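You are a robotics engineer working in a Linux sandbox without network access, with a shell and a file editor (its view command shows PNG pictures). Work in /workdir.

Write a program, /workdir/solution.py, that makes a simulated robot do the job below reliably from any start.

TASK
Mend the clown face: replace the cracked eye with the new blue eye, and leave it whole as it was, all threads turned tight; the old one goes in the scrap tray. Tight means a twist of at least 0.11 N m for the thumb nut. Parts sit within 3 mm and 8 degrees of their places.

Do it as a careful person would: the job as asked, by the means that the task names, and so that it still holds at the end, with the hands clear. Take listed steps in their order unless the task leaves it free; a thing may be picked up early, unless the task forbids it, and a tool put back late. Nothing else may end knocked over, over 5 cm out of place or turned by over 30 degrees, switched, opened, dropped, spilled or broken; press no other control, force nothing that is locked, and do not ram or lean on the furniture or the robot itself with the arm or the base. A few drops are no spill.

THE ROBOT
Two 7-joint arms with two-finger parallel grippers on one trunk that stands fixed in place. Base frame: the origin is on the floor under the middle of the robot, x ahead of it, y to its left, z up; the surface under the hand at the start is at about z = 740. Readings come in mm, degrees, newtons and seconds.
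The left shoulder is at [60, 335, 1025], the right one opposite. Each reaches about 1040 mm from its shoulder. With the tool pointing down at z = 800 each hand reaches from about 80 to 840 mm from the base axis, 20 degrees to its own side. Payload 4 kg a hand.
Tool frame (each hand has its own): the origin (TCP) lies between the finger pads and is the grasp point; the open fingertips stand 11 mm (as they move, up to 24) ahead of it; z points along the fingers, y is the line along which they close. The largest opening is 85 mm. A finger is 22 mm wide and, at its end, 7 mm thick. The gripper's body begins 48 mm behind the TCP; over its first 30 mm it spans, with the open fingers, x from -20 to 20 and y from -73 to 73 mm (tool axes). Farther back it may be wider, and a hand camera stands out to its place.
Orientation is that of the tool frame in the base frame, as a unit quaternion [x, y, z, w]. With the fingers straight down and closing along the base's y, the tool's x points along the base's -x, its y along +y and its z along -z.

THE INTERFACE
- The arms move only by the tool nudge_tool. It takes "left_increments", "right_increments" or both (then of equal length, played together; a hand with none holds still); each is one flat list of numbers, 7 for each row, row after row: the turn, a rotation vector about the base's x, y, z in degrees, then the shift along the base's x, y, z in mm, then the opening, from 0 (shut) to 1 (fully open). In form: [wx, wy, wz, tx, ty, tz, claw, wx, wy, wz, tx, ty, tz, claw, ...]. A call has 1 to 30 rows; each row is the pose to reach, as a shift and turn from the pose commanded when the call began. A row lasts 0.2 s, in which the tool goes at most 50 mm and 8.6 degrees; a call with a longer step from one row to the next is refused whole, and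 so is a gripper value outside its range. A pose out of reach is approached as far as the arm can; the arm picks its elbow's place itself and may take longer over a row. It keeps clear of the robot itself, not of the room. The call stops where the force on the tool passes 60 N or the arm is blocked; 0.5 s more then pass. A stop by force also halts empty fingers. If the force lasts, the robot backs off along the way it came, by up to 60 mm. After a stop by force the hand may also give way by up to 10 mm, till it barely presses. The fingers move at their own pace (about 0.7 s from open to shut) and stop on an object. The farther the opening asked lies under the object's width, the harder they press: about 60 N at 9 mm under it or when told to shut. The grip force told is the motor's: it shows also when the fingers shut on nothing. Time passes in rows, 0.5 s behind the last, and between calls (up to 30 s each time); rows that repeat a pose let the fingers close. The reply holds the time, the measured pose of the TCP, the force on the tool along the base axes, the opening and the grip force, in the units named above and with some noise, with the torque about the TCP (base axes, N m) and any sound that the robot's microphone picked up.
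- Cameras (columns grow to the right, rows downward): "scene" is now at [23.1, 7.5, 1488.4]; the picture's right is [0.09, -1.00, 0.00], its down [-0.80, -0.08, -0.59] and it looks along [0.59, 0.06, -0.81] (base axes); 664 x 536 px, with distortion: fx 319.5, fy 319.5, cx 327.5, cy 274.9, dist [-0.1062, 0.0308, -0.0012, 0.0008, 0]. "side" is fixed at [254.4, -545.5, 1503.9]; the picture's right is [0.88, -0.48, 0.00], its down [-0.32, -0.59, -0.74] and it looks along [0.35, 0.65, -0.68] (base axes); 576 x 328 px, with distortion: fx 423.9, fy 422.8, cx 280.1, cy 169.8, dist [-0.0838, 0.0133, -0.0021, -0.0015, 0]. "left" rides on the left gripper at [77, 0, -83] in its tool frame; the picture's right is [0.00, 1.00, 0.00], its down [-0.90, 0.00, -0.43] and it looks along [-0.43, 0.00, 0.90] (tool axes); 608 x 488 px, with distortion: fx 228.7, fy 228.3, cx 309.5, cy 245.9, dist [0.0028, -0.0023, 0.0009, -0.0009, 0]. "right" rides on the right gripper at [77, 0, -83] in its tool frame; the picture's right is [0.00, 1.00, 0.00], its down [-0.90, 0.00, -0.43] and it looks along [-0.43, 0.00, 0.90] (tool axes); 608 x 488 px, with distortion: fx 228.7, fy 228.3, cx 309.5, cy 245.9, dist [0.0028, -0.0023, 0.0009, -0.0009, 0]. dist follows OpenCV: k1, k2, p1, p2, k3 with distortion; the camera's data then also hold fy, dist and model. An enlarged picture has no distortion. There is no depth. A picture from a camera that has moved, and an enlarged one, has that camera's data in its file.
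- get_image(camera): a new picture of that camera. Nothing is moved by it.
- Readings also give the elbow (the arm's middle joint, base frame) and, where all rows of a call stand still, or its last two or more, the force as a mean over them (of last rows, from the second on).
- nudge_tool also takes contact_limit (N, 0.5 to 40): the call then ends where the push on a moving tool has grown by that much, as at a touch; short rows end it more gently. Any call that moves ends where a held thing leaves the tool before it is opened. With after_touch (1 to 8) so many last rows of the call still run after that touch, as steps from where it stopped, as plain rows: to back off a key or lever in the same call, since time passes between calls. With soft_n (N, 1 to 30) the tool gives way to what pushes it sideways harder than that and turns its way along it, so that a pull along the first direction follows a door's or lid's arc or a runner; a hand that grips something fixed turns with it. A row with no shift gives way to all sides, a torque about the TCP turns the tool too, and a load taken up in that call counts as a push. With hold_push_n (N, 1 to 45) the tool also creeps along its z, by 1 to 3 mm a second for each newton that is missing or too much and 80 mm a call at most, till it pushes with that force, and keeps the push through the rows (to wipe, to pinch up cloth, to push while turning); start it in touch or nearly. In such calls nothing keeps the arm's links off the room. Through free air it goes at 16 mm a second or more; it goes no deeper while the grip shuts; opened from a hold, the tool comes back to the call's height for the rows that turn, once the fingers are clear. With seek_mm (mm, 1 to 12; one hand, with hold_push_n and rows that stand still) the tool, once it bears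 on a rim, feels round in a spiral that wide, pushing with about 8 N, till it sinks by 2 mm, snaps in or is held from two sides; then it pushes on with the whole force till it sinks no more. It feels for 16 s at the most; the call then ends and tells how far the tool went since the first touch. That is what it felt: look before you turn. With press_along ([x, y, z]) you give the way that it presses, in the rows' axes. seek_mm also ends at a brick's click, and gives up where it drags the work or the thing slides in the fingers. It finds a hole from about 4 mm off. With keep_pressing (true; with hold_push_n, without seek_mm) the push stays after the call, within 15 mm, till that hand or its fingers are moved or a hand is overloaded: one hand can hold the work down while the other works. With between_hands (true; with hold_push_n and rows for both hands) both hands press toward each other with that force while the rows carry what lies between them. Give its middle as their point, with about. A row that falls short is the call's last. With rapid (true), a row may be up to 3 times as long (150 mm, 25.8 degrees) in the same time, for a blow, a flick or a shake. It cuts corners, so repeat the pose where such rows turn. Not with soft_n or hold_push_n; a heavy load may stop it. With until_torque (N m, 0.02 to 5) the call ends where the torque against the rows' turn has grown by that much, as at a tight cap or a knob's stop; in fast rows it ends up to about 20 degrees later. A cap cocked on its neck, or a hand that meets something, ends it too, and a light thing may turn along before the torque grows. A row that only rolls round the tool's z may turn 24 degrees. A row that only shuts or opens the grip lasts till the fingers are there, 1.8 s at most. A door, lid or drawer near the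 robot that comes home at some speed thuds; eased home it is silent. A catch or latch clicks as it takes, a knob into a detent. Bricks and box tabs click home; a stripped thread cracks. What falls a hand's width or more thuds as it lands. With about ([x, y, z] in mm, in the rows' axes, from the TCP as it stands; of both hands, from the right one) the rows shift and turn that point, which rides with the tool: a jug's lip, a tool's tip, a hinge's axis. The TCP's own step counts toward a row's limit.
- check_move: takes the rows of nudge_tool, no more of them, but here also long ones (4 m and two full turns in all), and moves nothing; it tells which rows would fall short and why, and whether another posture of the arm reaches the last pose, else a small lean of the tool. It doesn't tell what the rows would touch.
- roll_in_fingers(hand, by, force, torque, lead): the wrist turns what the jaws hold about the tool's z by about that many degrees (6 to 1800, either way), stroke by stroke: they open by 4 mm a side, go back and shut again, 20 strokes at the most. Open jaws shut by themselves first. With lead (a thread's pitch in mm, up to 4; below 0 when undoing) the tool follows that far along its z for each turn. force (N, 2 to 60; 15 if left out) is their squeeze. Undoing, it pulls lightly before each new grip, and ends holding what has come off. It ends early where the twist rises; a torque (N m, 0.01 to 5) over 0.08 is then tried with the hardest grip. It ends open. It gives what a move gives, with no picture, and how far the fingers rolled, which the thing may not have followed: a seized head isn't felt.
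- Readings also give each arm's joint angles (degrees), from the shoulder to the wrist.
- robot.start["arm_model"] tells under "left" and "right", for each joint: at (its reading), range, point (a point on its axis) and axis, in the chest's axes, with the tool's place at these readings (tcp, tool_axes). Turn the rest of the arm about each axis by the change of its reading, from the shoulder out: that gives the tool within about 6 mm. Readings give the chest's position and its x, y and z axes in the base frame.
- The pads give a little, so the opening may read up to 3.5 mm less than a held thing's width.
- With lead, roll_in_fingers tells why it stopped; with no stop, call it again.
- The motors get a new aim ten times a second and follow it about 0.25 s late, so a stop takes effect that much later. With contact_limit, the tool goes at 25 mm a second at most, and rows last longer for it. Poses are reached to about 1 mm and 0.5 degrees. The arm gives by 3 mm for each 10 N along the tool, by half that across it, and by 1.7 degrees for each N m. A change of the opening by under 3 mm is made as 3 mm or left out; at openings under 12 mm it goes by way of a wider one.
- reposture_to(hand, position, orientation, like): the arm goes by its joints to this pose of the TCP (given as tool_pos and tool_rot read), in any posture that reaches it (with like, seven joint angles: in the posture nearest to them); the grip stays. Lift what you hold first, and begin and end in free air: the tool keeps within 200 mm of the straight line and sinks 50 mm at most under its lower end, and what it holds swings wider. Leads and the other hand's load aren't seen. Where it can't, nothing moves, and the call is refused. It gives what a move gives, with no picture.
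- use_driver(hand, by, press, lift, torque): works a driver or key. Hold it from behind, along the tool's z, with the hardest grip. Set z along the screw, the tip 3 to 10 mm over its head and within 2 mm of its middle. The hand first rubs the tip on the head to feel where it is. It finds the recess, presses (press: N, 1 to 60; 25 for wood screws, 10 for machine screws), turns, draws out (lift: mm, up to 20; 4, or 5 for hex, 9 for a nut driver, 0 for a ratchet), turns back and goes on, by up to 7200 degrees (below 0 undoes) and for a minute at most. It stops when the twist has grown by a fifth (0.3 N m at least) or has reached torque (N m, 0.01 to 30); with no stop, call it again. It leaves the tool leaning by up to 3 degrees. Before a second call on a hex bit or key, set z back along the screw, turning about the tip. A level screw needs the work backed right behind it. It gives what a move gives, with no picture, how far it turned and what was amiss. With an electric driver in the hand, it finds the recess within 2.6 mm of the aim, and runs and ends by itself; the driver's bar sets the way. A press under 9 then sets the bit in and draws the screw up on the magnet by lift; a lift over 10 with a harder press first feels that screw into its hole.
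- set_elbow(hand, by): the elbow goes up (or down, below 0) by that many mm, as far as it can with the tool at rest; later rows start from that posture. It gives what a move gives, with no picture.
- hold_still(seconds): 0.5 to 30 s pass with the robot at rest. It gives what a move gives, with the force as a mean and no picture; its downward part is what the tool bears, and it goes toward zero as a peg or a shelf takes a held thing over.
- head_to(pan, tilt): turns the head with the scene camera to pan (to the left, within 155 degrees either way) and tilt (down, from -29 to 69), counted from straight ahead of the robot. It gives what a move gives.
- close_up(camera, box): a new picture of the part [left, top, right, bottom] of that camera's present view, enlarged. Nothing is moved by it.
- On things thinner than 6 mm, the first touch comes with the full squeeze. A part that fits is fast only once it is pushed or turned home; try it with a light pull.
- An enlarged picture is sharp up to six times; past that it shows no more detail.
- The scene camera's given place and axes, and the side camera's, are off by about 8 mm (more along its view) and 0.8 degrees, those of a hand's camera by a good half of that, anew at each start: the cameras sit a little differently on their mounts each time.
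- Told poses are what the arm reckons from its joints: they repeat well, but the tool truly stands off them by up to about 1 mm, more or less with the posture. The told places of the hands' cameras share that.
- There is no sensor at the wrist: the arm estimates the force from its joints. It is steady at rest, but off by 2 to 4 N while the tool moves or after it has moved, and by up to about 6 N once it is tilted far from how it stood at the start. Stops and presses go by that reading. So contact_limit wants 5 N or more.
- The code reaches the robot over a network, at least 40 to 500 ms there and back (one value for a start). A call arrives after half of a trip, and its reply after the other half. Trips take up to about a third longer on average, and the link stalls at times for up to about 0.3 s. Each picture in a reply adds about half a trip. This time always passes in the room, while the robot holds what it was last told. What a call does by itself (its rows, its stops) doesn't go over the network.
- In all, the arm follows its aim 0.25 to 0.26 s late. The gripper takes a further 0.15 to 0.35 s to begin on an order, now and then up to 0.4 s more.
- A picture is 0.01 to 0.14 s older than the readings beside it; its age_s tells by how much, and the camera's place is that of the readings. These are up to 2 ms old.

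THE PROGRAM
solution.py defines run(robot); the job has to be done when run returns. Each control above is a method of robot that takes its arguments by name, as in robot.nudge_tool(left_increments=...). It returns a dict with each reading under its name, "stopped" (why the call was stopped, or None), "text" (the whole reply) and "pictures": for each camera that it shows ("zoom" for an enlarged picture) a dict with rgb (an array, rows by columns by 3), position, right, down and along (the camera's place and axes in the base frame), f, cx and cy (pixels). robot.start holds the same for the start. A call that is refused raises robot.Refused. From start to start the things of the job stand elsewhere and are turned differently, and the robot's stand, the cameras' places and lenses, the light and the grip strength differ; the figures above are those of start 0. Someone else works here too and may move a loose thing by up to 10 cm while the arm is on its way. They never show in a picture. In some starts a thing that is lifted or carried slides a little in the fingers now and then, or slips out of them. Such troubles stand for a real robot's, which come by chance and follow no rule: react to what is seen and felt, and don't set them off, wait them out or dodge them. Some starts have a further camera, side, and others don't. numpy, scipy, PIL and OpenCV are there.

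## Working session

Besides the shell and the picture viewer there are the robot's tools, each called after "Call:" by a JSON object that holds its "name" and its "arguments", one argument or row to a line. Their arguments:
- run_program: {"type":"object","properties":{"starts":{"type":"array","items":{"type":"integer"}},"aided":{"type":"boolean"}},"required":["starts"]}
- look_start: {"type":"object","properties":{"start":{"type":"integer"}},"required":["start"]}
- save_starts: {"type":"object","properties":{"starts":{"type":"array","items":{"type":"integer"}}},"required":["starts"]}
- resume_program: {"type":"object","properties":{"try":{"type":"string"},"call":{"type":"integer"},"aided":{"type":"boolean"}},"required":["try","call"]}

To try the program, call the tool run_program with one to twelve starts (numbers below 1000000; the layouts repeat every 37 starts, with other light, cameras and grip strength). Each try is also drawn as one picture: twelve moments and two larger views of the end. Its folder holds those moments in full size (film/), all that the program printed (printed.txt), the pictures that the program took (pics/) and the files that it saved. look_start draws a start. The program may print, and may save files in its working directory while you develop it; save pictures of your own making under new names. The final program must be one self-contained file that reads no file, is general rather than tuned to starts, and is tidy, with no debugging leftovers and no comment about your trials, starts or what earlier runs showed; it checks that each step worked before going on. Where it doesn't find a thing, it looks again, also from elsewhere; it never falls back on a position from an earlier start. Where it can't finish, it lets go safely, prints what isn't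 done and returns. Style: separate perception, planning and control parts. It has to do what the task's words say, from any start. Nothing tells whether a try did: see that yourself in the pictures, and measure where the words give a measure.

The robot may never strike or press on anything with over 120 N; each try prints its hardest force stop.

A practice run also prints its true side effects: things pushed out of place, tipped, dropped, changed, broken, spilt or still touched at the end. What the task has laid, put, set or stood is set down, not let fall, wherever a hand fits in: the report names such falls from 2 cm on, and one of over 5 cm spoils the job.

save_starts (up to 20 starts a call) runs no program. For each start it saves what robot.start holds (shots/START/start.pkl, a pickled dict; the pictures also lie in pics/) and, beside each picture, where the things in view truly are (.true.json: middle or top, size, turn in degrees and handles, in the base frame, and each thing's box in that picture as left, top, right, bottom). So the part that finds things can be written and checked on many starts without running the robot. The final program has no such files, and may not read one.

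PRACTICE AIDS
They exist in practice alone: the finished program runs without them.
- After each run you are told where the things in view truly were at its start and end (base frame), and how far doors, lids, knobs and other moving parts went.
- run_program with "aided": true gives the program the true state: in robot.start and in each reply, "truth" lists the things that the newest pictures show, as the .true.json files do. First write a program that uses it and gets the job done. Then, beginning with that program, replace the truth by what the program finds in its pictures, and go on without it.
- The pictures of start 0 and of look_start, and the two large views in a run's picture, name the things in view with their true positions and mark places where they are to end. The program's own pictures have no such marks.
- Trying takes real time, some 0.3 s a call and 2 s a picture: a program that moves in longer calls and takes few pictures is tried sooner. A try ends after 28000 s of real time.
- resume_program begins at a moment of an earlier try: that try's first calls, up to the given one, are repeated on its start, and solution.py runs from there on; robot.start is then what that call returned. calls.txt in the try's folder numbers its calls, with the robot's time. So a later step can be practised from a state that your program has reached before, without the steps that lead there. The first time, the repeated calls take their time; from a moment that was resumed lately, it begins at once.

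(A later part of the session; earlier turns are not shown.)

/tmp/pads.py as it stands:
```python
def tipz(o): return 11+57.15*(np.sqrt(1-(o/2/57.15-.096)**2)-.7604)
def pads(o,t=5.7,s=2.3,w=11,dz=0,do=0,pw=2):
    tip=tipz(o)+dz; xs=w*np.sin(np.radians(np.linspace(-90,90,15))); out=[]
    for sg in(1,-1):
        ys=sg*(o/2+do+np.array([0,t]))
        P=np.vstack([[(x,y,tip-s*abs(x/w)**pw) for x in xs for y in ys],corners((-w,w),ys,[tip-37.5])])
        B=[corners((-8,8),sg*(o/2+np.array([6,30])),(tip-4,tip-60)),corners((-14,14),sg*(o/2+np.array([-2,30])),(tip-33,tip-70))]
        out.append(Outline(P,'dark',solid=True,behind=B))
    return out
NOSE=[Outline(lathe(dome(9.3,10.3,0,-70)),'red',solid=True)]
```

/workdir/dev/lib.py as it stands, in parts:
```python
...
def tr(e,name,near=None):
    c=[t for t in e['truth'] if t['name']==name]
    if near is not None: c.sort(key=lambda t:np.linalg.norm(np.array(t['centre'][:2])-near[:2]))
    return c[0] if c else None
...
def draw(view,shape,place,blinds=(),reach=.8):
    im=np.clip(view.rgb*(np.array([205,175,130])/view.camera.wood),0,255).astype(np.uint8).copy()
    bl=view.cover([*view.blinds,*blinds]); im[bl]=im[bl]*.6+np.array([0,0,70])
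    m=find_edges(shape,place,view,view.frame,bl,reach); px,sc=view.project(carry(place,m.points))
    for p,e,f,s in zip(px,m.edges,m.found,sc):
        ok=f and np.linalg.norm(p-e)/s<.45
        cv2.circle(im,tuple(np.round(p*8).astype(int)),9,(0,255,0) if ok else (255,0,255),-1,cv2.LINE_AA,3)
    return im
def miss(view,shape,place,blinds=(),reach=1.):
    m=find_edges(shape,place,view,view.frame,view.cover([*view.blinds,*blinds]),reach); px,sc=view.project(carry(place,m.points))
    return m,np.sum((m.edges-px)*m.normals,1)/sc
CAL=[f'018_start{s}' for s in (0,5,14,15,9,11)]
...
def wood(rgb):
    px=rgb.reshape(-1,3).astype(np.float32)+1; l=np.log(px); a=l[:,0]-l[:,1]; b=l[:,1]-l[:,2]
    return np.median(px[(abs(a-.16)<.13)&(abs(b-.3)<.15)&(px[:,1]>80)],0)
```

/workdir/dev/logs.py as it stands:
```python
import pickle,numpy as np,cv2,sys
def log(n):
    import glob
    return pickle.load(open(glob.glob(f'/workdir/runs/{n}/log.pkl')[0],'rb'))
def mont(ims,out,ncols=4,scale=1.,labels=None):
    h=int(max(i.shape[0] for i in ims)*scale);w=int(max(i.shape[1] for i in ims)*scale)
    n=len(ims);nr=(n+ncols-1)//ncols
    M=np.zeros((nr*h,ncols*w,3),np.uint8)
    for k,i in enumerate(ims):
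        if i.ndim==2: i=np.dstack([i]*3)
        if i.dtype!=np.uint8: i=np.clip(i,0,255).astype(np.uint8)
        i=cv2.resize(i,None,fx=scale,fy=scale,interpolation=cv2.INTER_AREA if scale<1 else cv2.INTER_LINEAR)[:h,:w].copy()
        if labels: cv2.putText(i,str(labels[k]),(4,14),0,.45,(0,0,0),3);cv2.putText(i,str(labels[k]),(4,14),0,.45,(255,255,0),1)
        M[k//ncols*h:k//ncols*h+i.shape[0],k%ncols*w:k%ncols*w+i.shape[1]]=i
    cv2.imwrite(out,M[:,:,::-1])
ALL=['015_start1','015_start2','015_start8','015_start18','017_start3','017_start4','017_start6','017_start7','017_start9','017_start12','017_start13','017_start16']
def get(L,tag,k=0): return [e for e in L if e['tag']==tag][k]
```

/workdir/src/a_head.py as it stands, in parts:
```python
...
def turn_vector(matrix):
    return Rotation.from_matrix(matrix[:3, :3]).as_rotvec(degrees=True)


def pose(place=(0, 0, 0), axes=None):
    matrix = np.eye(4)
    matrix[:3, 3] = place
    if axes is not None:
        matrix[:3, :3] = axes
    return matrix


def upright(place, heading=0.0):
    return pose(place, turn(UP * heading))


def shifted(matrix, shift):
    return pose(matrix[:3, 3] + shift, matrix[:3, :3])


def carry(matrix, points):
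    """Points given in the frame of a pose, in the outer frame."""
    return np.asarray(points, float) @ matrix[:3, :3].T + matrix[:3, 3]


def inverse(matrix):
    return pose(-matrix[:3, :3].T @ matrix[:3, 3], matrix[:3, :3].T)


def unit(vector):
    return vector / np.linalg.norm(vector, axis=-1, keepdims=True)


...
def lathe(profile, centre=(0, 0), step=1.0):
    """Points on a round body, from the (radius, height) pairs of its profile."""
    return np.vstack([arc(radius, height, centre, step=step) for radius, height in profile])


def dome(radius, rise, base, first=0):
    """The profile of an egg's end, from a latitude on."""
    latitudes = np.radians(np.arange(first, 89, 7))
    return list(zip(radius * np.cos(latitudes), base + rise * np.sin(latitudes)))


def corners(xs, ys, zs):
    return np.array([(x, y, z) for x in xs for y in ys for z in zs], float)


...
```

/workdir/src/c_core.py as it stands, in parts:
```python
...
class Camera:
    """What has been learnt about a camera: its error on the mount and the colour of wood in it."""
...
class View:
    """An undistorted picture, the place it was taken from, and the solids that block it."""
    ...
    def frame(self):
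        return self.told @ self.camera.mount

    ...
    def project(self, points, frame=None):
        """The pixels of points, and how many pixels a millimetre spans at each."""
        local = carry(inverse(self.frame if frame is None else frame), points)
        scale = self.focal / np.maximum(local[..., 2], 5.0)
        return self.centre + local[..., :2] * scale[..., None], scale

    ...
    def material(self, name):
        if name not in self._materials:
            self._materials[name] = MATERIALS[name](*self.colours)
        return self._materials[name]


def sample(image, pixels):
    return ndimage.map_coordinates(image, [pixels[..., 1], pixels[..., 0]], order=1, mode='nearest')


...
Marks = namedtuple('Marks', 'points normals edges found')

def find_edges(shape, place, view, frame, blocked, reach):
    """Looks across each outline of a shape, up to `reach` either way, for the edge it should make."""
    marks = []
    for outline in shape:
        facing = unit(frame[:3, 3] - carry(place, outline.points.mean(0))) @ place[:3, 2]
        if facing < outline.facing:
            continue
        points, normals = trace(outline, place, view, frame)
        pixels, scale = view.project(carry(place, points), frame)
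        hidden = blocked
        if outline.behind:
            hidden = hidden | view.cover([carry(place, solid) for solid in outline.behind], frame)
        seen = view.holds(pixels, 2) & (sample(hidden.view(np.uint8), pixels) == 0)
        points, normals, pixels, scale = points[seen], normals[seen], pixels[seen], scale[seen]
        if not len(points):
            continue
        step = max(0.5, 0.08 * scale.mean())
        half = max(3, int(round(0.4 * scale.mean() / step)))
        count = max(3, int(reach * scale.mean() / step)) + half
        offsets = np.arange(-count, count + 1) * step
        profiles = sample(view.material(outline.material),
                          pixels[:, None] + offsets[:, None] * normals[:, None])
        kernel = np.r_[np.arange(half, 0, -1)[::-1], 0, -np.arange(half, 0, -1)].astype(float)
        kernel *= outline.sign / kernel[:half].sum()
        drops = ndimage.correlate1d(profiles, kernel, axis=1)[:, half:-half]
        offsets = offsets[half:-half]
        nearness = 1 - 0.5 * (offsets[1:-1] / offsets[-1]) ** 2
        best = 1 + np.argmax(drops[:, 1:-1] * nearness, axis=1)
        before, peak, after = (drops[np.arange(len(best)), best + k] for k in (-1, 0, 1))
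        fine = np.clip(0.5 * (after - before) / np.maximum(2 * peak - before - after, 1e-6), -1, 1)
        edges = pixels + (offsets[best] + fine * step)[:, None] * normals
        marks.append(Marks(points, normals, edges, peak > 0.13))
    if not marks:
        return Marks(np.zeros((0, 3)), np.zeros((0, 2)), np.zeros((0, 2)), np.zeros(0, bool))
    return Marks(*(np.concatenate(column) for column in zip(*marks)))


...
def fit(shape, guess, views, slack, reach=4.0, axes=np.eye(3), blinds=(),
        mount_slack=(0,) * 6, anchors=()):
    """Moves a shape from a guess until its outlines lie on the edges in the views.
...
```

View /workdir/m0.png

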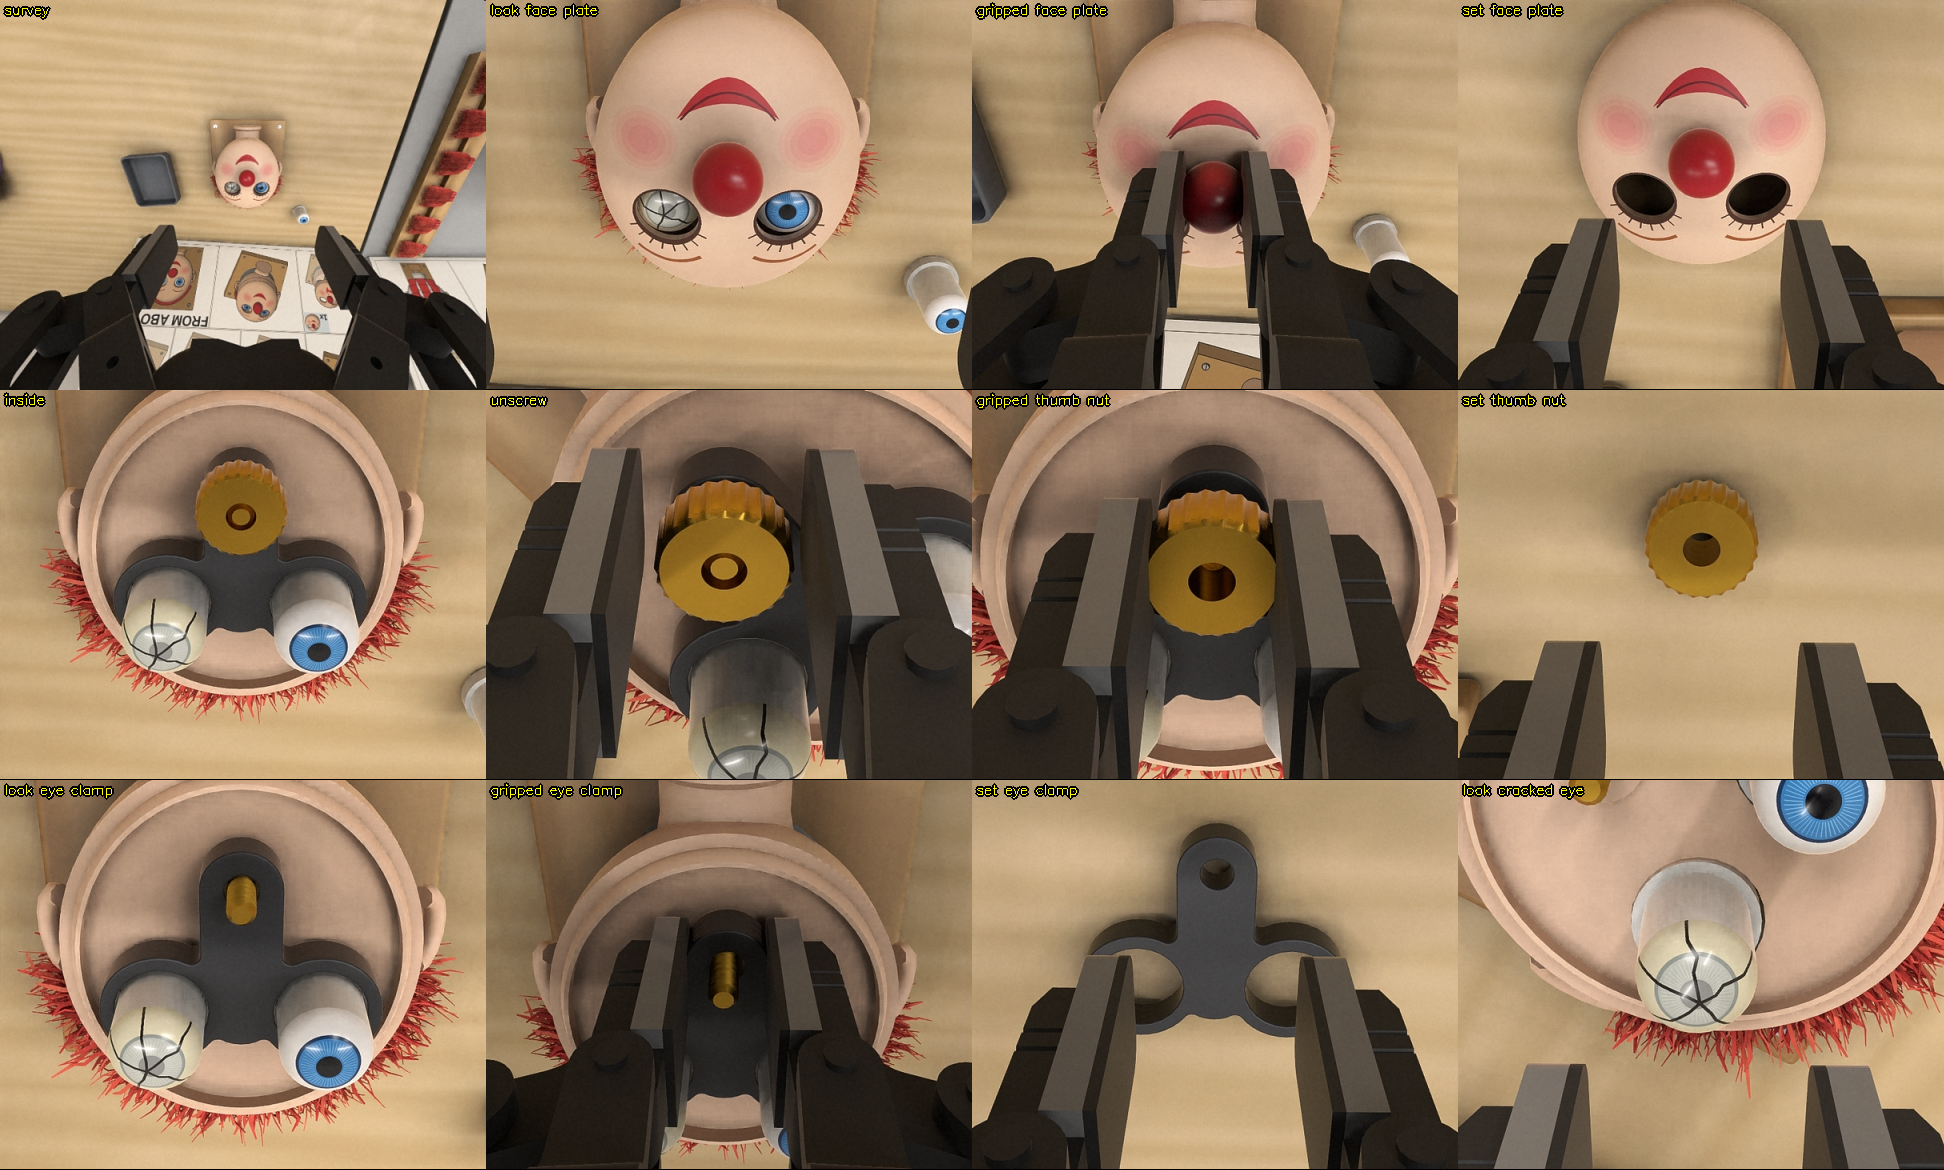

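```bash
cd /workdir && cat > /tmp/t1.py <<'E'
exec(open('/workdir/dev/lib.py').read())
L=log('015_start2')
idx=[33,35,37,40,41,43,44,46,49,50,56,68]
mont([L[i]['pic']['rgb'] for i in idx],'m0.png',4,.8,[L[i]['tag'] for i in idx])
for t in L[16]['truth']+L[1]['truth']: print({k:v for k,v in t.items() if k!='box'})
E
python3 /tmp/t1.py
```

```text
{'name': 'blue eye', 'centre': [664.0, -47.0, 804.0], 'size': [24.0, 24.0, 35.0], 'yaw': -90.0, 'tilt': 0, 'foot_top_z': [787.0, 822.0]}
{'name': 'blue eye', 'centre': [743.0, 31.0, 757.0], 'size': [24.0, 24.0, 35.0], 'yaw': -15.0, 'tilt': 0, 'foot_top_z': [740.0, 775.0]}
{'name': 'eye clamp', 'centre': [652.0, -65.0, 798.0], 'size': [64.0, 53.0, 9.0], 'yaw': -90.0, 'tilt': 0, 'foot_top_z': [793.0, 802.0]}
{'name': 'thumb nut', 'centre': [634.0, -65.0, 807.0], 'size': [19.0, 19.0, 11.0], 'yaw': -90.0, 'tilt': 0, 'foot_top_z': [802.0, 813.0]}
{'name': 'face plate', 'centre': [515.0, -155.0, 766.0], 'size': [84.0, 94.0, 52.0], 'yaw': -90.0, 'tilt': 0, 'foot_top_z': [740.0, 792.0]}
{'name': 'cracked eye', 'centre': [664.0, -83.0, 804.0], 'size': [24.0, 24.0, 35.0], 'yaw': -90.0, 'tilt': 0, 'foot_top_z': [787.0, 822.0]}
{'name': 'mend scrap', 'top': [682.0, -218.0, 744.0], 'size': [79.0, 64.0], 'yaw': 5.0}
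{'name': 'scrap tray', 'centre': [682.0, -218.0, 751.0], 'size': [85.0, 70.0, 22.0], 'yaw': 5.0, 'tilt': 0, 'foot_top_z': [740.0, 762.0]}
{'name': 'leaflet', 'centre': [914.0, -74.0, 873.0], 'size': [420.0, 193.0, 265.0], 'yaw': -94.0, 'tilt': 0, 'foot_top_z': [740.0, 1005.0]}
{'name': 'pinned hair strip', 'centre': [647.0, 254.0, 756.0], 'size': [28.0, 46.0, 21.0], 'yaw': 0.0, 'tilt': 2, 'foot_top_z': [745.0, 768.0]}
{'name': 'pinned hair strip', 'centre': [591.0, 254.0, 756.0], 'size': [28.0, 46.0, 21.0], 'yaw': 0.0, 'tilt': 2, 'foot_top_z': [745.0, 768.0]}
{'name': 'pinned hair strip', 'centre': [703.0, 254.0, 756.0], 'size': [28.0, 46.0, 21.0], 'yaw': 0.0, 'tilt': 2, 'foot_top_z': [745.0, 768.0]}
{'name': 'pinned hair strip', 'centre': [535.0, 254.0, 756.0], 'size': [28.0, 46.0, 21.0], 'yaw': 0.0, 'tilt': 2, 'foot_top_z': [745.0, 768.0]}
{'name': 'pinned hair strip', 'centre': [759.0, 254.0, 756.0], 'size': [28.0, 46.0, 21.0], 'yaw': 0.0, 'tilt': 2, 'foot_top_z': [745.0, 768.0]}
{'name': 'pinned hair strip', 'centre': [815.0, 254.0, 756.0], 'size': [28.0, 46.0, 21.0], 'yaw': 0.0, 'tilt': 2, 'foot_top_z': [745.0, 768.0]}
{'name': 'blue eye', 'centre': [664.0, -47.0, 804.0], 'size': [24.0, 24.0, 35.0], 'yaw': -90.0, 'tilt': 0, 'foot_top_z': [787.0, 822.0]}
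{'name': 'blue eye', 'centre': [743.0, 31.0, 757.0], 'size': [24.0, 24.0, 35.0], 'yaw': -15.0, 'tilt': 0, 'foot_top_z': [740.0, 775.0]}
{'name': 'face plate', 'centre': [655.0, -65.0, 818.0], 'size': [84.0, 94.0, 52.0], 'yaw': -90.0, 'tilt': 0, 'foot_top_z': [792.0, 844.0]}
{'name': 'cracked eye', 'centre': [664.0, -83.0, 804.0], 'size': [24.0, 24.0, 35.0], 'yaw': -90.0, 'tilt': 0, 'foot_top_z': [787.0, 822.0]}
{'name': 'mend scrap', 'top': [682.0, -218.0, 744.0], 'size': [79.0, 64.0], 'yaw': 5.0}
{'name': 'scrap tray', 'centre': [682.0, -218.0, 751.0], 'size': [85.0, 70.0, 22.0], 'yaw': 5.0, 'tilt': 0, 'foot_top_z': [740.0, 762.0]}
{'name': 'leaflet', 'centre': [914.0, -74.0, 873.0], 'size': [420.0, 193.0, 265.0], 'yaw': -94.0, 'tilt': 0, 'foot_top_z': [740.0, 1005.0]}
{'name': 'pinned hair strip', 'centre': [647.0, 254.0, 756.0], 'size': [28.0, 46.0, 21.0], 'yaw': 0.0, 'tilt': 2, 'foot_top_z': [745.0, 768.0]}
{'name': 'pinned hair strip', 'centre': [591.0, 254.0, 756.0], 'size': [28.0, 46.0, 21.0], 'yaw': 0.0, 'tilt': 2, 'foot_top_z': [745.0, 768.0]}
{'name': 'pinned hair strip', 'centre': [703.0, 254.0, 756.0], 'size': [28.0, 46.0, 21.0], 'yaw': 0.0, 'tilt': 2, 'foot_top_z': [745.0, 768.0]}
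{'name': 'pinned hair strip', 'centre': [535.0, 254.0, 756.0], 'size': [28.0, 46.0, 21.0], 'yaw': 0.0, 'tilt': 2, 'foot_top_z': [745.0, 768.0]}
{'name': 'pinned hair strip', 'centre': [759.0, 254.0, 756.0], 'size': [28.0, 46.0, 21.0], 'yaw': 0.0, 'tilt': 2, 'foot_top_z': [745.0, 768.0]}
{'name': 'pinned hair strip', 'centre': [815.0, 254.0, 756.0], 'size': [28.0, 46.0, 21.0], 'yaw': 0.0, 'tilt': 2, 'foot_top_z': [745.0, 768.0]}
```

View /workdir/m0.png

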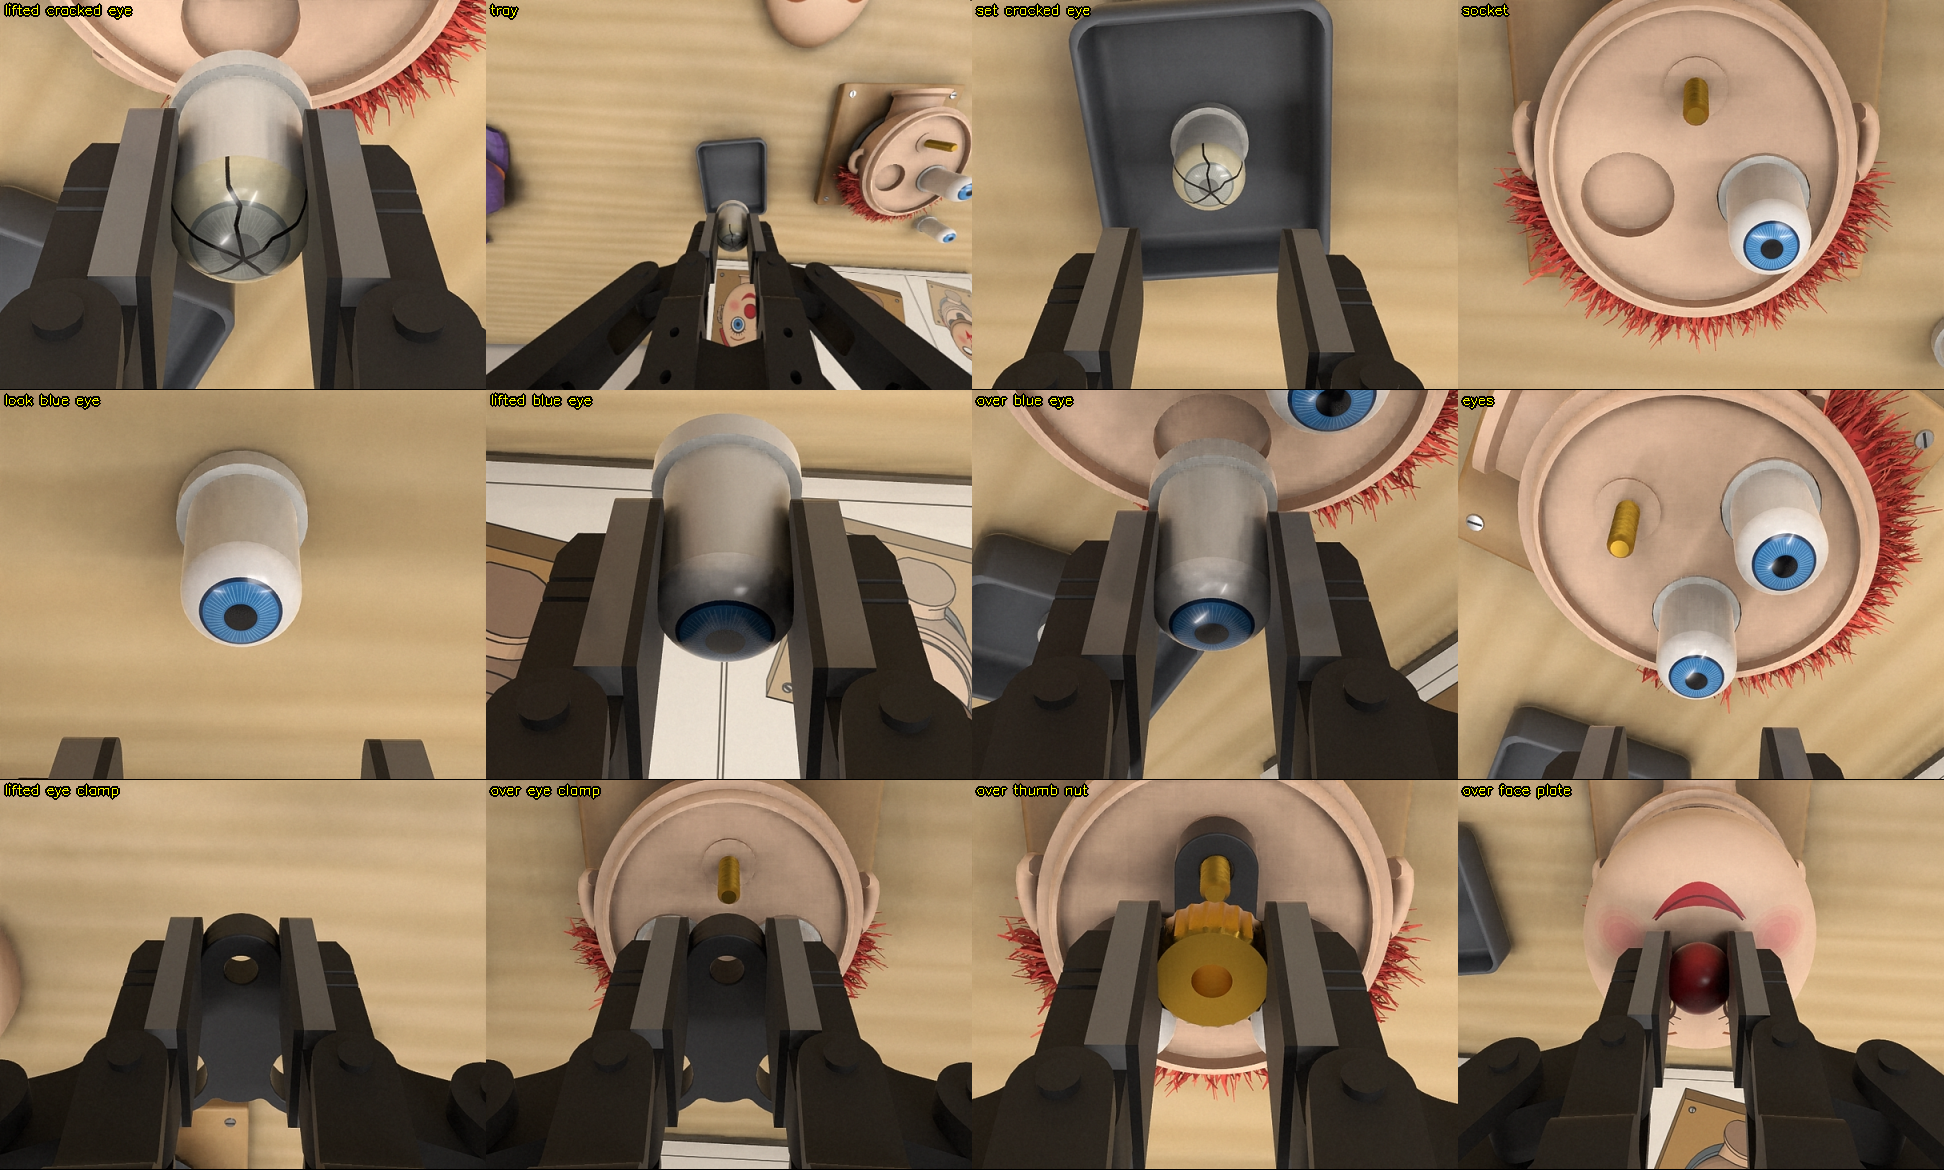

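```bash
cd /workdir && cat >> dev/lib.py <<'E'
_a=np.radians(25.54)
NOM=pose((77,0,-83),np.array([[0,1,0],[-np.cos(_a),0,-np.sin(_a)],[-np.sin(_a),0,np.cos(_a)]]).T)
def camtool(e): return View(e['pic'],None).told@inverse(NOM)
def bias(L): return np.median([camtool(e)[:3,3]-e['p'] for e in L[1:] if e['pic']['position'][2]<1400],0)
def hview(e,cam,b=None):
    v=View(e['pic'],cam); T=camtool(e); T[:3,3]=e['p'] if b is None else T[:3,3]-b
    v.told=T@NOM; v.tool=T; v.opening=e['o']; return v
E
cat > /tmp/t1.py <<'E'
exec(open('/workdir/dev/lib.py').read())
exec(open('/tmp/pads.py').read())
ims=[]
for n in CAL:
  for useb in (0,1):
    L=log(n); cam=Camera(); cam.wood=wood(L[1]['pic']['rgb']); b=bias(L) if useb else None
    H=np.array(tr(L[0],'face plate')['centre'],float)*[1,1,0]
    fv=hview(L[2],cam,b)
    cam.mount=fit(pads(fv.opening),fv.tool,[fv],(0,)*6,12,mount_slack=(5,5,8,.01,.01,.5)).mount
    V=[hview(e,cam,b) for e in L if e['tag']=='calib']
    g=upright(H+[-8,0,834])
    for it in range(2):
        f=fit(NOSE,g,V,(3,3,3,0,0,0),4 if it==0 else 1.5,mount_slack=(4,4,6,1,1,1),anchors=[(fv,pads(fv.opening),fv.tool)]); cam.mount=f.mount; g=f.place
    R=np.array([fit(NOSE,g,[v],(2,2,2,0,0,0),1.5,axes=v.frame[:3,:3]).place[:3,3]-g[:3,3] for v in V])
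    D=np.array([unit(g[:3,3]-v.origin) for v in V]); dep=np.sum(R*D,1); lat=np.linalg.norm(R-dep[:,None]*D,axis=1)
    print(n,useb,g[:3,3]-H,round(f.score,2),cam.mount[:3,3],turn_vector(cam.mount),'lat',lat.mean().round(2),dep)
  if n==CAL[0]:
    for k in (0,1,3,4,6,9):
        v=V[k]; px,s=v.project(g[:3,3]); im=draw(v,NOSE,g); M=np.array([[24/s/1.6,0,200-px[0]*24/s/1.6],[0,24/s/1.6,200-px[1]*24/s/1.6]]); ims.append(cv2.warpAffine(im,M,(400,400)))
mont(ims,'m0.png',3)
E
python3 /tmp/t1.py
```

```text
018_start0 0 [ -8.14   0.19 835.04] 0.79 [ 0.17 -0.39  2.41] [ 0.11  0.19 -0.16] lat 0.35 [ 0.32  1.38  1.48  1.65  0.51 -0.08  0.42  0.13  0.81  0.35  0.11]
018_start0 1 [ -8.32   0.03 834.68] 0.87 [-0.57 -0.75  2.05] [ 0.1   0.43 -0.34] lat 0.2 [ 0.02  1.18  1.    1.83 -0.12 -0.77 -0.31 -0.18 -0.09 -0.35 -0.67]
018_start5 0 [ -7.71  -0.43 835.31] 0.79 [2.26 5.72 3.58] [0.61 0.46 0.24] lat 0.34 [ 0.16 -0.5   0.82  2.44  0.65 -0.02  0.3   0.73  0.62  0.95  0.62]
018_start5 1 [ -7.8   -0.26 834.32] 0.85 [1.5  5.19 3.64] [ 0.64  0.74 -0.05] lat 0.19 [ 0.18 -0.22  0.4   1.75  0.31 -0.61 -0.15  0.03 -0.04  0.42  0.01]
018_start14 0 [ -7.79  -0.04 834.75] 0.81 [-0.69 -2.6  -8.99] [ 0.25  0.04 -0.16] lat 0.27 [-0.45  1.37  1.44  2.02  0.47 -0.16 -0.2   0.19 -0.2  -0.84 -0.92]
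018_start14 1 [ -7.81  -0.28 834.75] 0.89 [-0.24 -2.69 -9.42] [ 0.22 -0.09  0.08] lat 0.15 [-0.37  1.09  1.2   1.78 -0.09 -0.81 -0.51 -0.08 -0.36 -0.77 -0.92]
018_start15 0 [ -9.15   0.86 833.57] 0.86 [-6.36 -1.48 -4.46] [ 0.04  0.06 -0.14] lat 0.22 [-0.64  1.43  0.74  2.3   0.34 -1.56 -0.55  0.05 -0.08 -0.49 -0.81]
018_start15 1 [ -9.31   0.92 832.6 ] 0.79 [-5.72 -1.79 -4.82] [ 0.14 -0.18 -0.15] lat 0.29 [-1.45  0.69  0.08  1.4  -1.18 -2.06 -1.41 -0.81 -1.41 -1.01 -1.87]
018_start9 0 [ -7.49   0.11 834.23] 0.87 [-2.96 -2.16  6.71] [-0.41 -0.37 -0.4 ] lat 0.21 [-0.89  0.46 -0.11  0.81 -1.03 -1.51 -0.86 -0.59 -0.72 -1.17 -1.42]
018_start9 1 [ -7.38   0.29 835.16] 0.86 [-3.09 -2.18  6.32] [-0.53 -0.34 -0.52] lat 0.19 [-0.4   0.66 -0.06  1.24 -0.43 -1.38 -1.07 -0.42 -0.65 -0.33 -1.02]
018_start11 0 [ -7.87   0.26 834.53] 0.89 [-1.37  2.43 -0.83] [-0.38 -0.12  0.24] lat 0.14 [-0.35  0.01  0.55  1.68 -0.46 -1.01 -1.16 -0.12 -0.22 -0.93 -1.18]
018_start11 1 [ -7.84   0.16 835.6 ] 0.8 [-1.27  2.13 -0.98] [-0.63 -0.2   0.43] lat 0.39 [ 0.17 -0.02  0.52  2.87 -0.16 -0.64 -0.82  0.19  0.22 -0.4  -0.39]
```

View /workdir/m0.png

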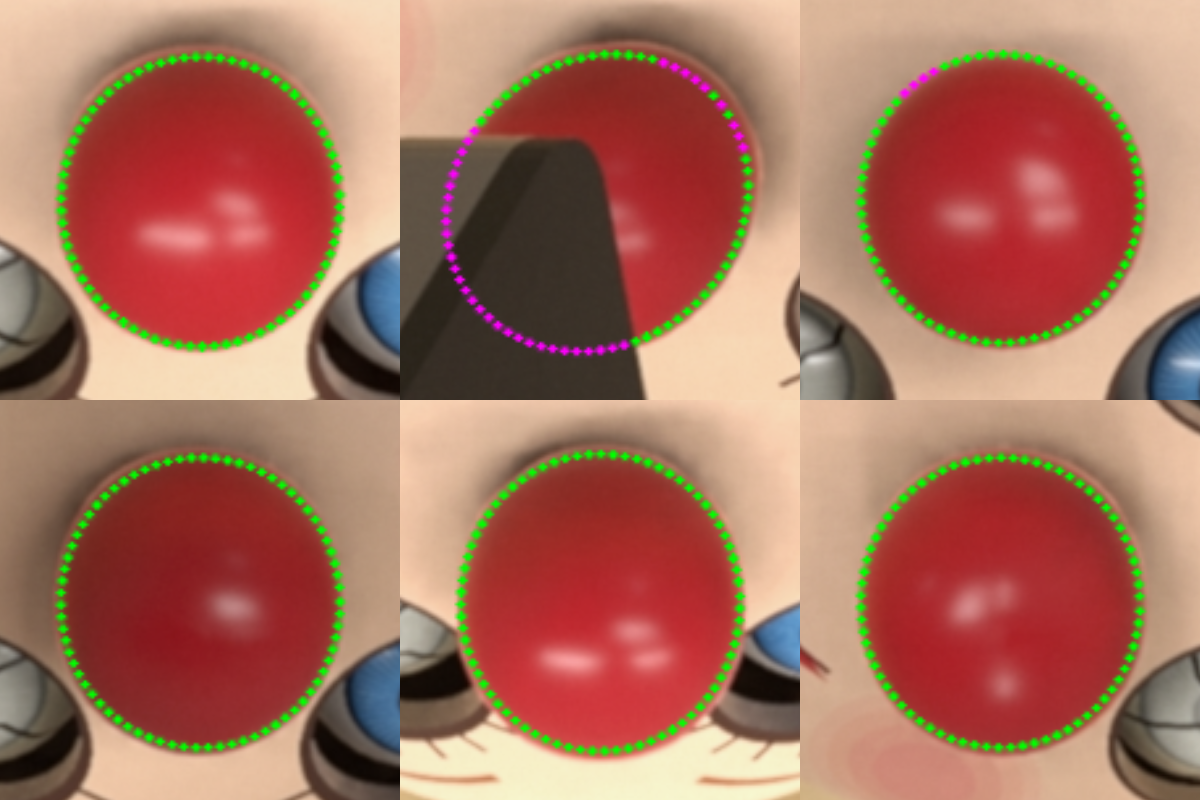

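```bash
cd /workdir && python3 - <<'E'
s=open('src/c_core.py').read()
old=s[s.index("        step = max(0.5, 0.08 * scale.mean())"):s.index("    if not marks:")]
new='''        step = max(0.5, 0.06 * scale.mean())
        half = max(3, int(round(0.4 * scale.mean() / step)))
        count = max(3, int(reach * scale.mean() / step)) + 2 * half + 1
        lines = pixels[:, None] + np.arange(-count, count + 1)[:, None] * step * normals[:, None]
        offsets, strengths = locate_edges(view, outline, lines, half)
        marks.append(Marks(points, normals, pixels + step * offsets[:, None] * normals,
                           strengths > 0.13))
'''
s=s.replace(old,new)
s=s.replace('''def find_edges(''','''def locate_edges(view, outline, lines, half):
    """On each line of pixels, where the outline's material ends: counted in samples from the middle.

    The material picks the edge; the steepest change of colour next to it tells its exact place.
    """
    kernel = np.r_[np.arange(1, half + 1), 0, -np.arange(half, 0, -1)] / (half * (half + 1) / 2)
    drops = outline.sign * ndimage.correlate1d(sample(view.material(outline.material), lines), kernel)
    steepness = np.linalg.norm([ndimage.gaussian_filter1d(sample(layer, lines), half / 2.5, order=1)
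                                for layer in np.moveaxis(view.rgb, -1, 0)], axis=0)
    middle, rows = lines.shape[1] // 2, np.arange(len(lines))
    places = np.arange(2 * half + 1, 2 * (middle - half))
    nearness = 1 - 0.5 * ((places - middle) / (places[-1] - middle)) ** 2
    picked = places[np.argmax(drops[:, places] * nearness, axis=1)]
    around = picked[:, None] + np.arange(-half, half + 1)
    best = around[rows, np.argmax(steepness[rows[:, None], around], axis=1)]
    before, peak, after = (steepness[rows, best + k] for k in (-1, 0, 1))
    fine = np.clip(0.5 * (after - before) / np.maximum(2 * peak - before - after, 1e-6), -1, 1)
    return best + fine - middle, drops[rows, picked]


def find_edges(''')
open('src/c_core.py','w').write(s)
E
cat > /tmp/t1.py <<'E'
exec(open('/workdir/dev/lib.py').read())
exec(open('/tmp/pads.py').read())
def hand(o):
    tip=tipz(o); S=[corners((-38,38),(-45,45),(-48,-110))[:0]]; S=[]
    for sg in (1,-1):
        S.append(corners((-11,11),sg*(o/2+np.array([0,6.5])),(tip,tip-38)))
        S.append(corners((-8,8),sg*(o/2+np.array([5,14])),(tip-6,tip-45)))
        S.append(np.vstack([corners((-15,15),sg*(o/2+np.array([5,31])),(tip-30,tip-48)),corners((-15,15),sg*np.array([25,45]),(-75,))]))
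        S.append(np.vstack([corners((-20,20),sg*(o/2+np.array([1,16])),(tip-38,tip-48)),corners((-20,20),sg*np.array([5,22]),(-70,))]))
    S.append(corners((-32,32),(-40,40),(-52,-70)))
    return S
L=log(CAL[0]); cam=Camera(); cam.wood=wood(L[1]['pic']['rgb']); b=bias(L)
fv=hview(L[2],cam,b)
cam.mount=fit(pads(fv.opening),fv.tool,[fv],(0,)*6,12,mount_slack=(5,5,8,.01,.01,.5)).mount
ims=[]
def show(v):
    im=np.clip(v.rgb*1.6,0,255).astype(np.uint8).copy()
    for k,s in enumerate(hand(v.opening)):
        px=v.project(carry(v.tool,s))[0]; cv2.polylines(im,[cv2.convexHull(np.round(px).astype(np.int32))],True,[(0,255,0),(255,255,0),(255,0,255),(0,255,255)][k%4],1)
    return im
for i in (1,2,3,5): ims.append(show(hview(L[i],cam,b)))
L=log('015_start2'); cam=Camera(); cam.wood=wood(L[1]['pic']['rgb']); b=bias(L)
fv=hview(L[18],cam,b)
cam.mount=fit(pads(fv.opening),fv.tool,[fv],(0,)*6,12,mount_slack=(5,5,8,.01,.01,.5)).mount
for i in (35,49): ims.append(show(hview(L[i],cam,b)))
mont(ims,'m0.png',3)
E
python3 /tmp/t1.py
```

```text
(no output)
```

View /workdir/m0.png

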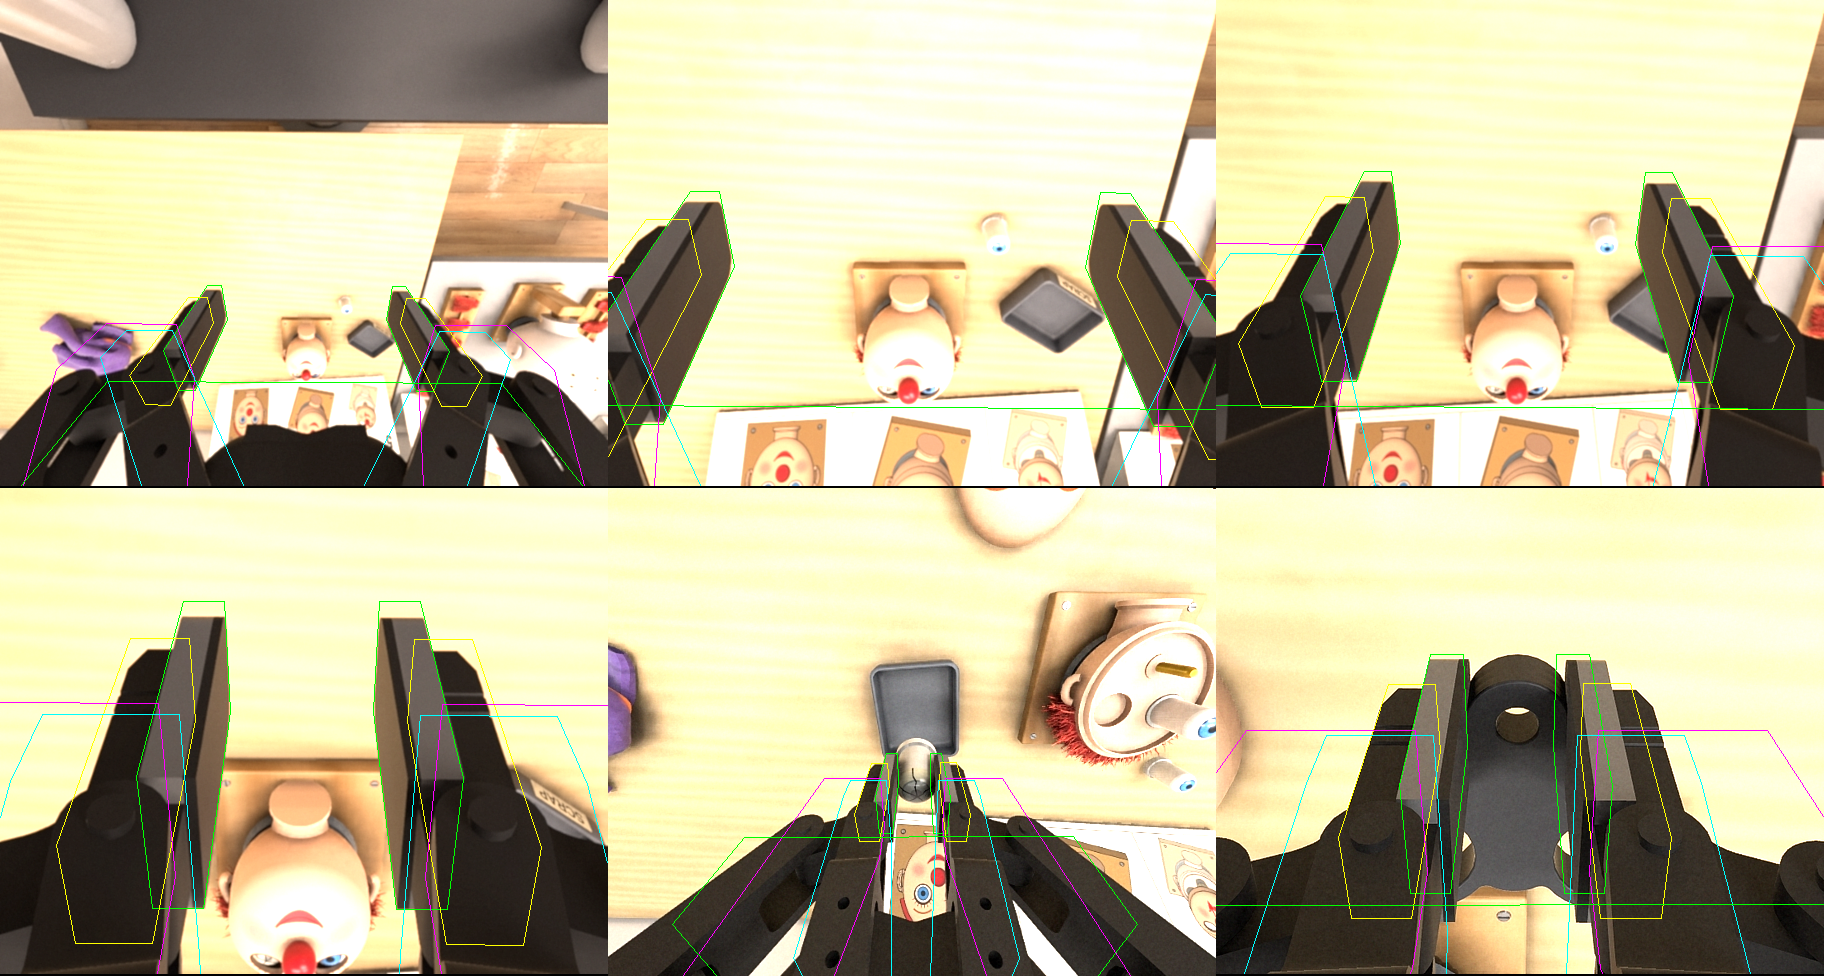

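```bash
cd /workdir && cat > /tmp/t1.py <<'E'
exec(open('/workdir/dev/lib.py').read())
exec(open('/tmp/pads.py').read())
from scipy.optimize import least_squares
def hand(o):
    tip=tipz(o); S=[]
    for sg in (1,-1):
        S.append(corners((-11.5,11.5),sg*(o/2+np.array([-.5,7])),(tip+1,tip-38)))
        S.append(corners((-8,8),sg*(o/2+np.array([5,14])),(tip-6,tip-45)))
    return S
def nose(p): return [Outline(lathe(dome(p[0],p[1],0,0)+[(r,-z) for r,z in dome(p[0],p[2],0,0)],step=.5),'red',solid=True)]
def sd(v,shape,place,edges):
    px,sc=v.project(carry(place,shape.points)); h=cv2.convexHull(px.astype(np.float32))
    return np.array([cv2.pointPolygonTest(h,tuple(map(float,e)),True) for e in edges])/sc.mean()
D=[]; P=[9.45,10.3,10.3]
for n in CAL:
    L=log(n); cam=Camera(); cam.wood=wood(L[1]['pic']['rgb']); b=bias(L) if n[-2:] not in('15','11') else None
    H=np.array(tr(L[0],'face plate')['centre'],float)*[1,1,0]
    fv=hview(L[2],cam,b)
    cam.mount=fit(pads(fv.opening),fv.tool,[fv],(0,)*6,12,mount_slack=(5,5,8,.01,.01,.5)).mount
    V=[hview(e,cam,b) for e in L if e['tag']=='calib']
    for v in V: v.blinds=[carry(v.tool,s) for s in hand(v.opening)]
    D.append([n,L,cam,b,H,V,upright(H+[-8,0,834.5])])
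for it in range(3):
    E=[]
    for d in D:
        n,L,cam,b,H,V,g=d
        g[2,3]=844.4-P[1]
        for k in range(2 if it==0 else 1):
            f=fit(nose(P),g,V,(3,3,0,0,0,0),4 if it+k==0 else 1.5,mount_slack=(4,4,6,1,1,1)); cam.mount=f.mount; g=f.place
        d[-1]=g
        for v in V:
            m,ms=miss(v,nose(P),g); ok=m.found&(abs(ms)<.6); E.append((v,g,m.edges[ok][::3]))
        if it==2:
            R=np.array([fit(nose(P),g,[v],(2,2,2,0,0,0),1.5,axes=v.frame[:3,:3]).place[:3,3]-g[:3,3] for v in V])
            Dd=np.array([unit(g[:3,3]-v.origin) for v in V]); dep=np.sum(R*Dd,1); lat=np.linalg.norm(R-dep[:,None]*Dd,axis=1)
            print(n,g[:3,3]-H,round(f.score,2),cam.mount[:3,3],turn_vector(cam.mount),'lat',lat.mean().round(2),dep)
    r=least_squares(lambda p:np.concatenate([sd(v,nose(p)[0],shifted(g,[0,0,p[3]]),e) for v,g,e in E]),[*P,0],diff_step=None,x_scale=1,jac='3-point',loss='soft_l1',f_scale=.2,max_nfev=8) if 0 else None
    fun=lambda p:np.concatenate([sd(v,nose(p)[0],shifted(g,[0,0,p[3]]),e) for v,g,e in E])
    p=np.array([*P,0.]); r0=fun(p); J=np.array([(fun(p+.1*w)-r0)/.1 for w in np.eye(4)]).T; dp=-np.linalg.lstsq(J,r0,rcond=None)[0]; print('params',p+dp,r0.std()); P=list((p+dp)[:3])
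pickle.dump({d[0]:(d[2].mount,d[3]) for d in D},open('/tmp/mounts.pkl','wb'))
E
time python3 /tmp/t1.py
```

```text
params [ 9.5  10.66 11.16  0.04] 0.1813780881984722
params [ 9.51 10.89 11.22 -0.05] 0.16151890047560036
018_start0 [ -8.35   0.06 833.51] 0.97 [-0.62 -1.44  2.77] [ 0.09  0.44 -0.39] lat 0.15 [ 0.36 -0.28 -0.25  0.41  0.07 -0.31  0.51 -0.32 -0.4  -0.22 -0.25]
018_start5 [ -7.81  -0.24 833.51] 0.97 [1.48 4.67 3.75] [ 0.61  0.75 -0.09] lat 0.23 [-0.24 -0.81  0.05 -0.08 -0.17 -0.97 -0.17 -1.03 -0.91 -0.23 -0.43]
018_start14 [ -7.77  -0.34 833.51] 1.0 [-0.31 -3.42 -8.35] [ 0.19 -0.07  0.13] lat 0.13 [ 0.37 -0.03  0.29  0.76  0.43  0.05  0.78 -0.02 -0.03 -0.4   0.14]
018_start15 [ -9.17   0.84 833.51] 0.95 [-6.29 -1.62 -4.77] [ 0.05  0.03 -0.1 ] lat 0.19 [ 0.13 -0.2   0.07  0.59  0.56 -0.56  0.15  0.2  -0.27 -0.61 -0.1 ]
018_start9 [ -7.41   0.33 833.51] 0.97 [-3.16 -3.17  7.52] [-0.58 -0.31 -0.52] lat 0.18 [-0.   -0.77 -0.7  -0.05 -0.06 -1.2  -0.53 -0.67 -0.69 -0.24 -0.55]
018_start11 [ -7.88   0.26 833.51] 0.99 [-1.37  1.77  0.04] [-0.42 -0.12  0.18] lat 0.13 [-0.04 -0.62  0.32  0.34  0.25 -0.32  0.36 -0.37 -0.38 -0.29 -0.57]
params [ 9.51 10.98 11.18 -0.01] 0.16889911401497876
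real	0m6.310s
user	0m5.489s
sys	0m0.911s
```

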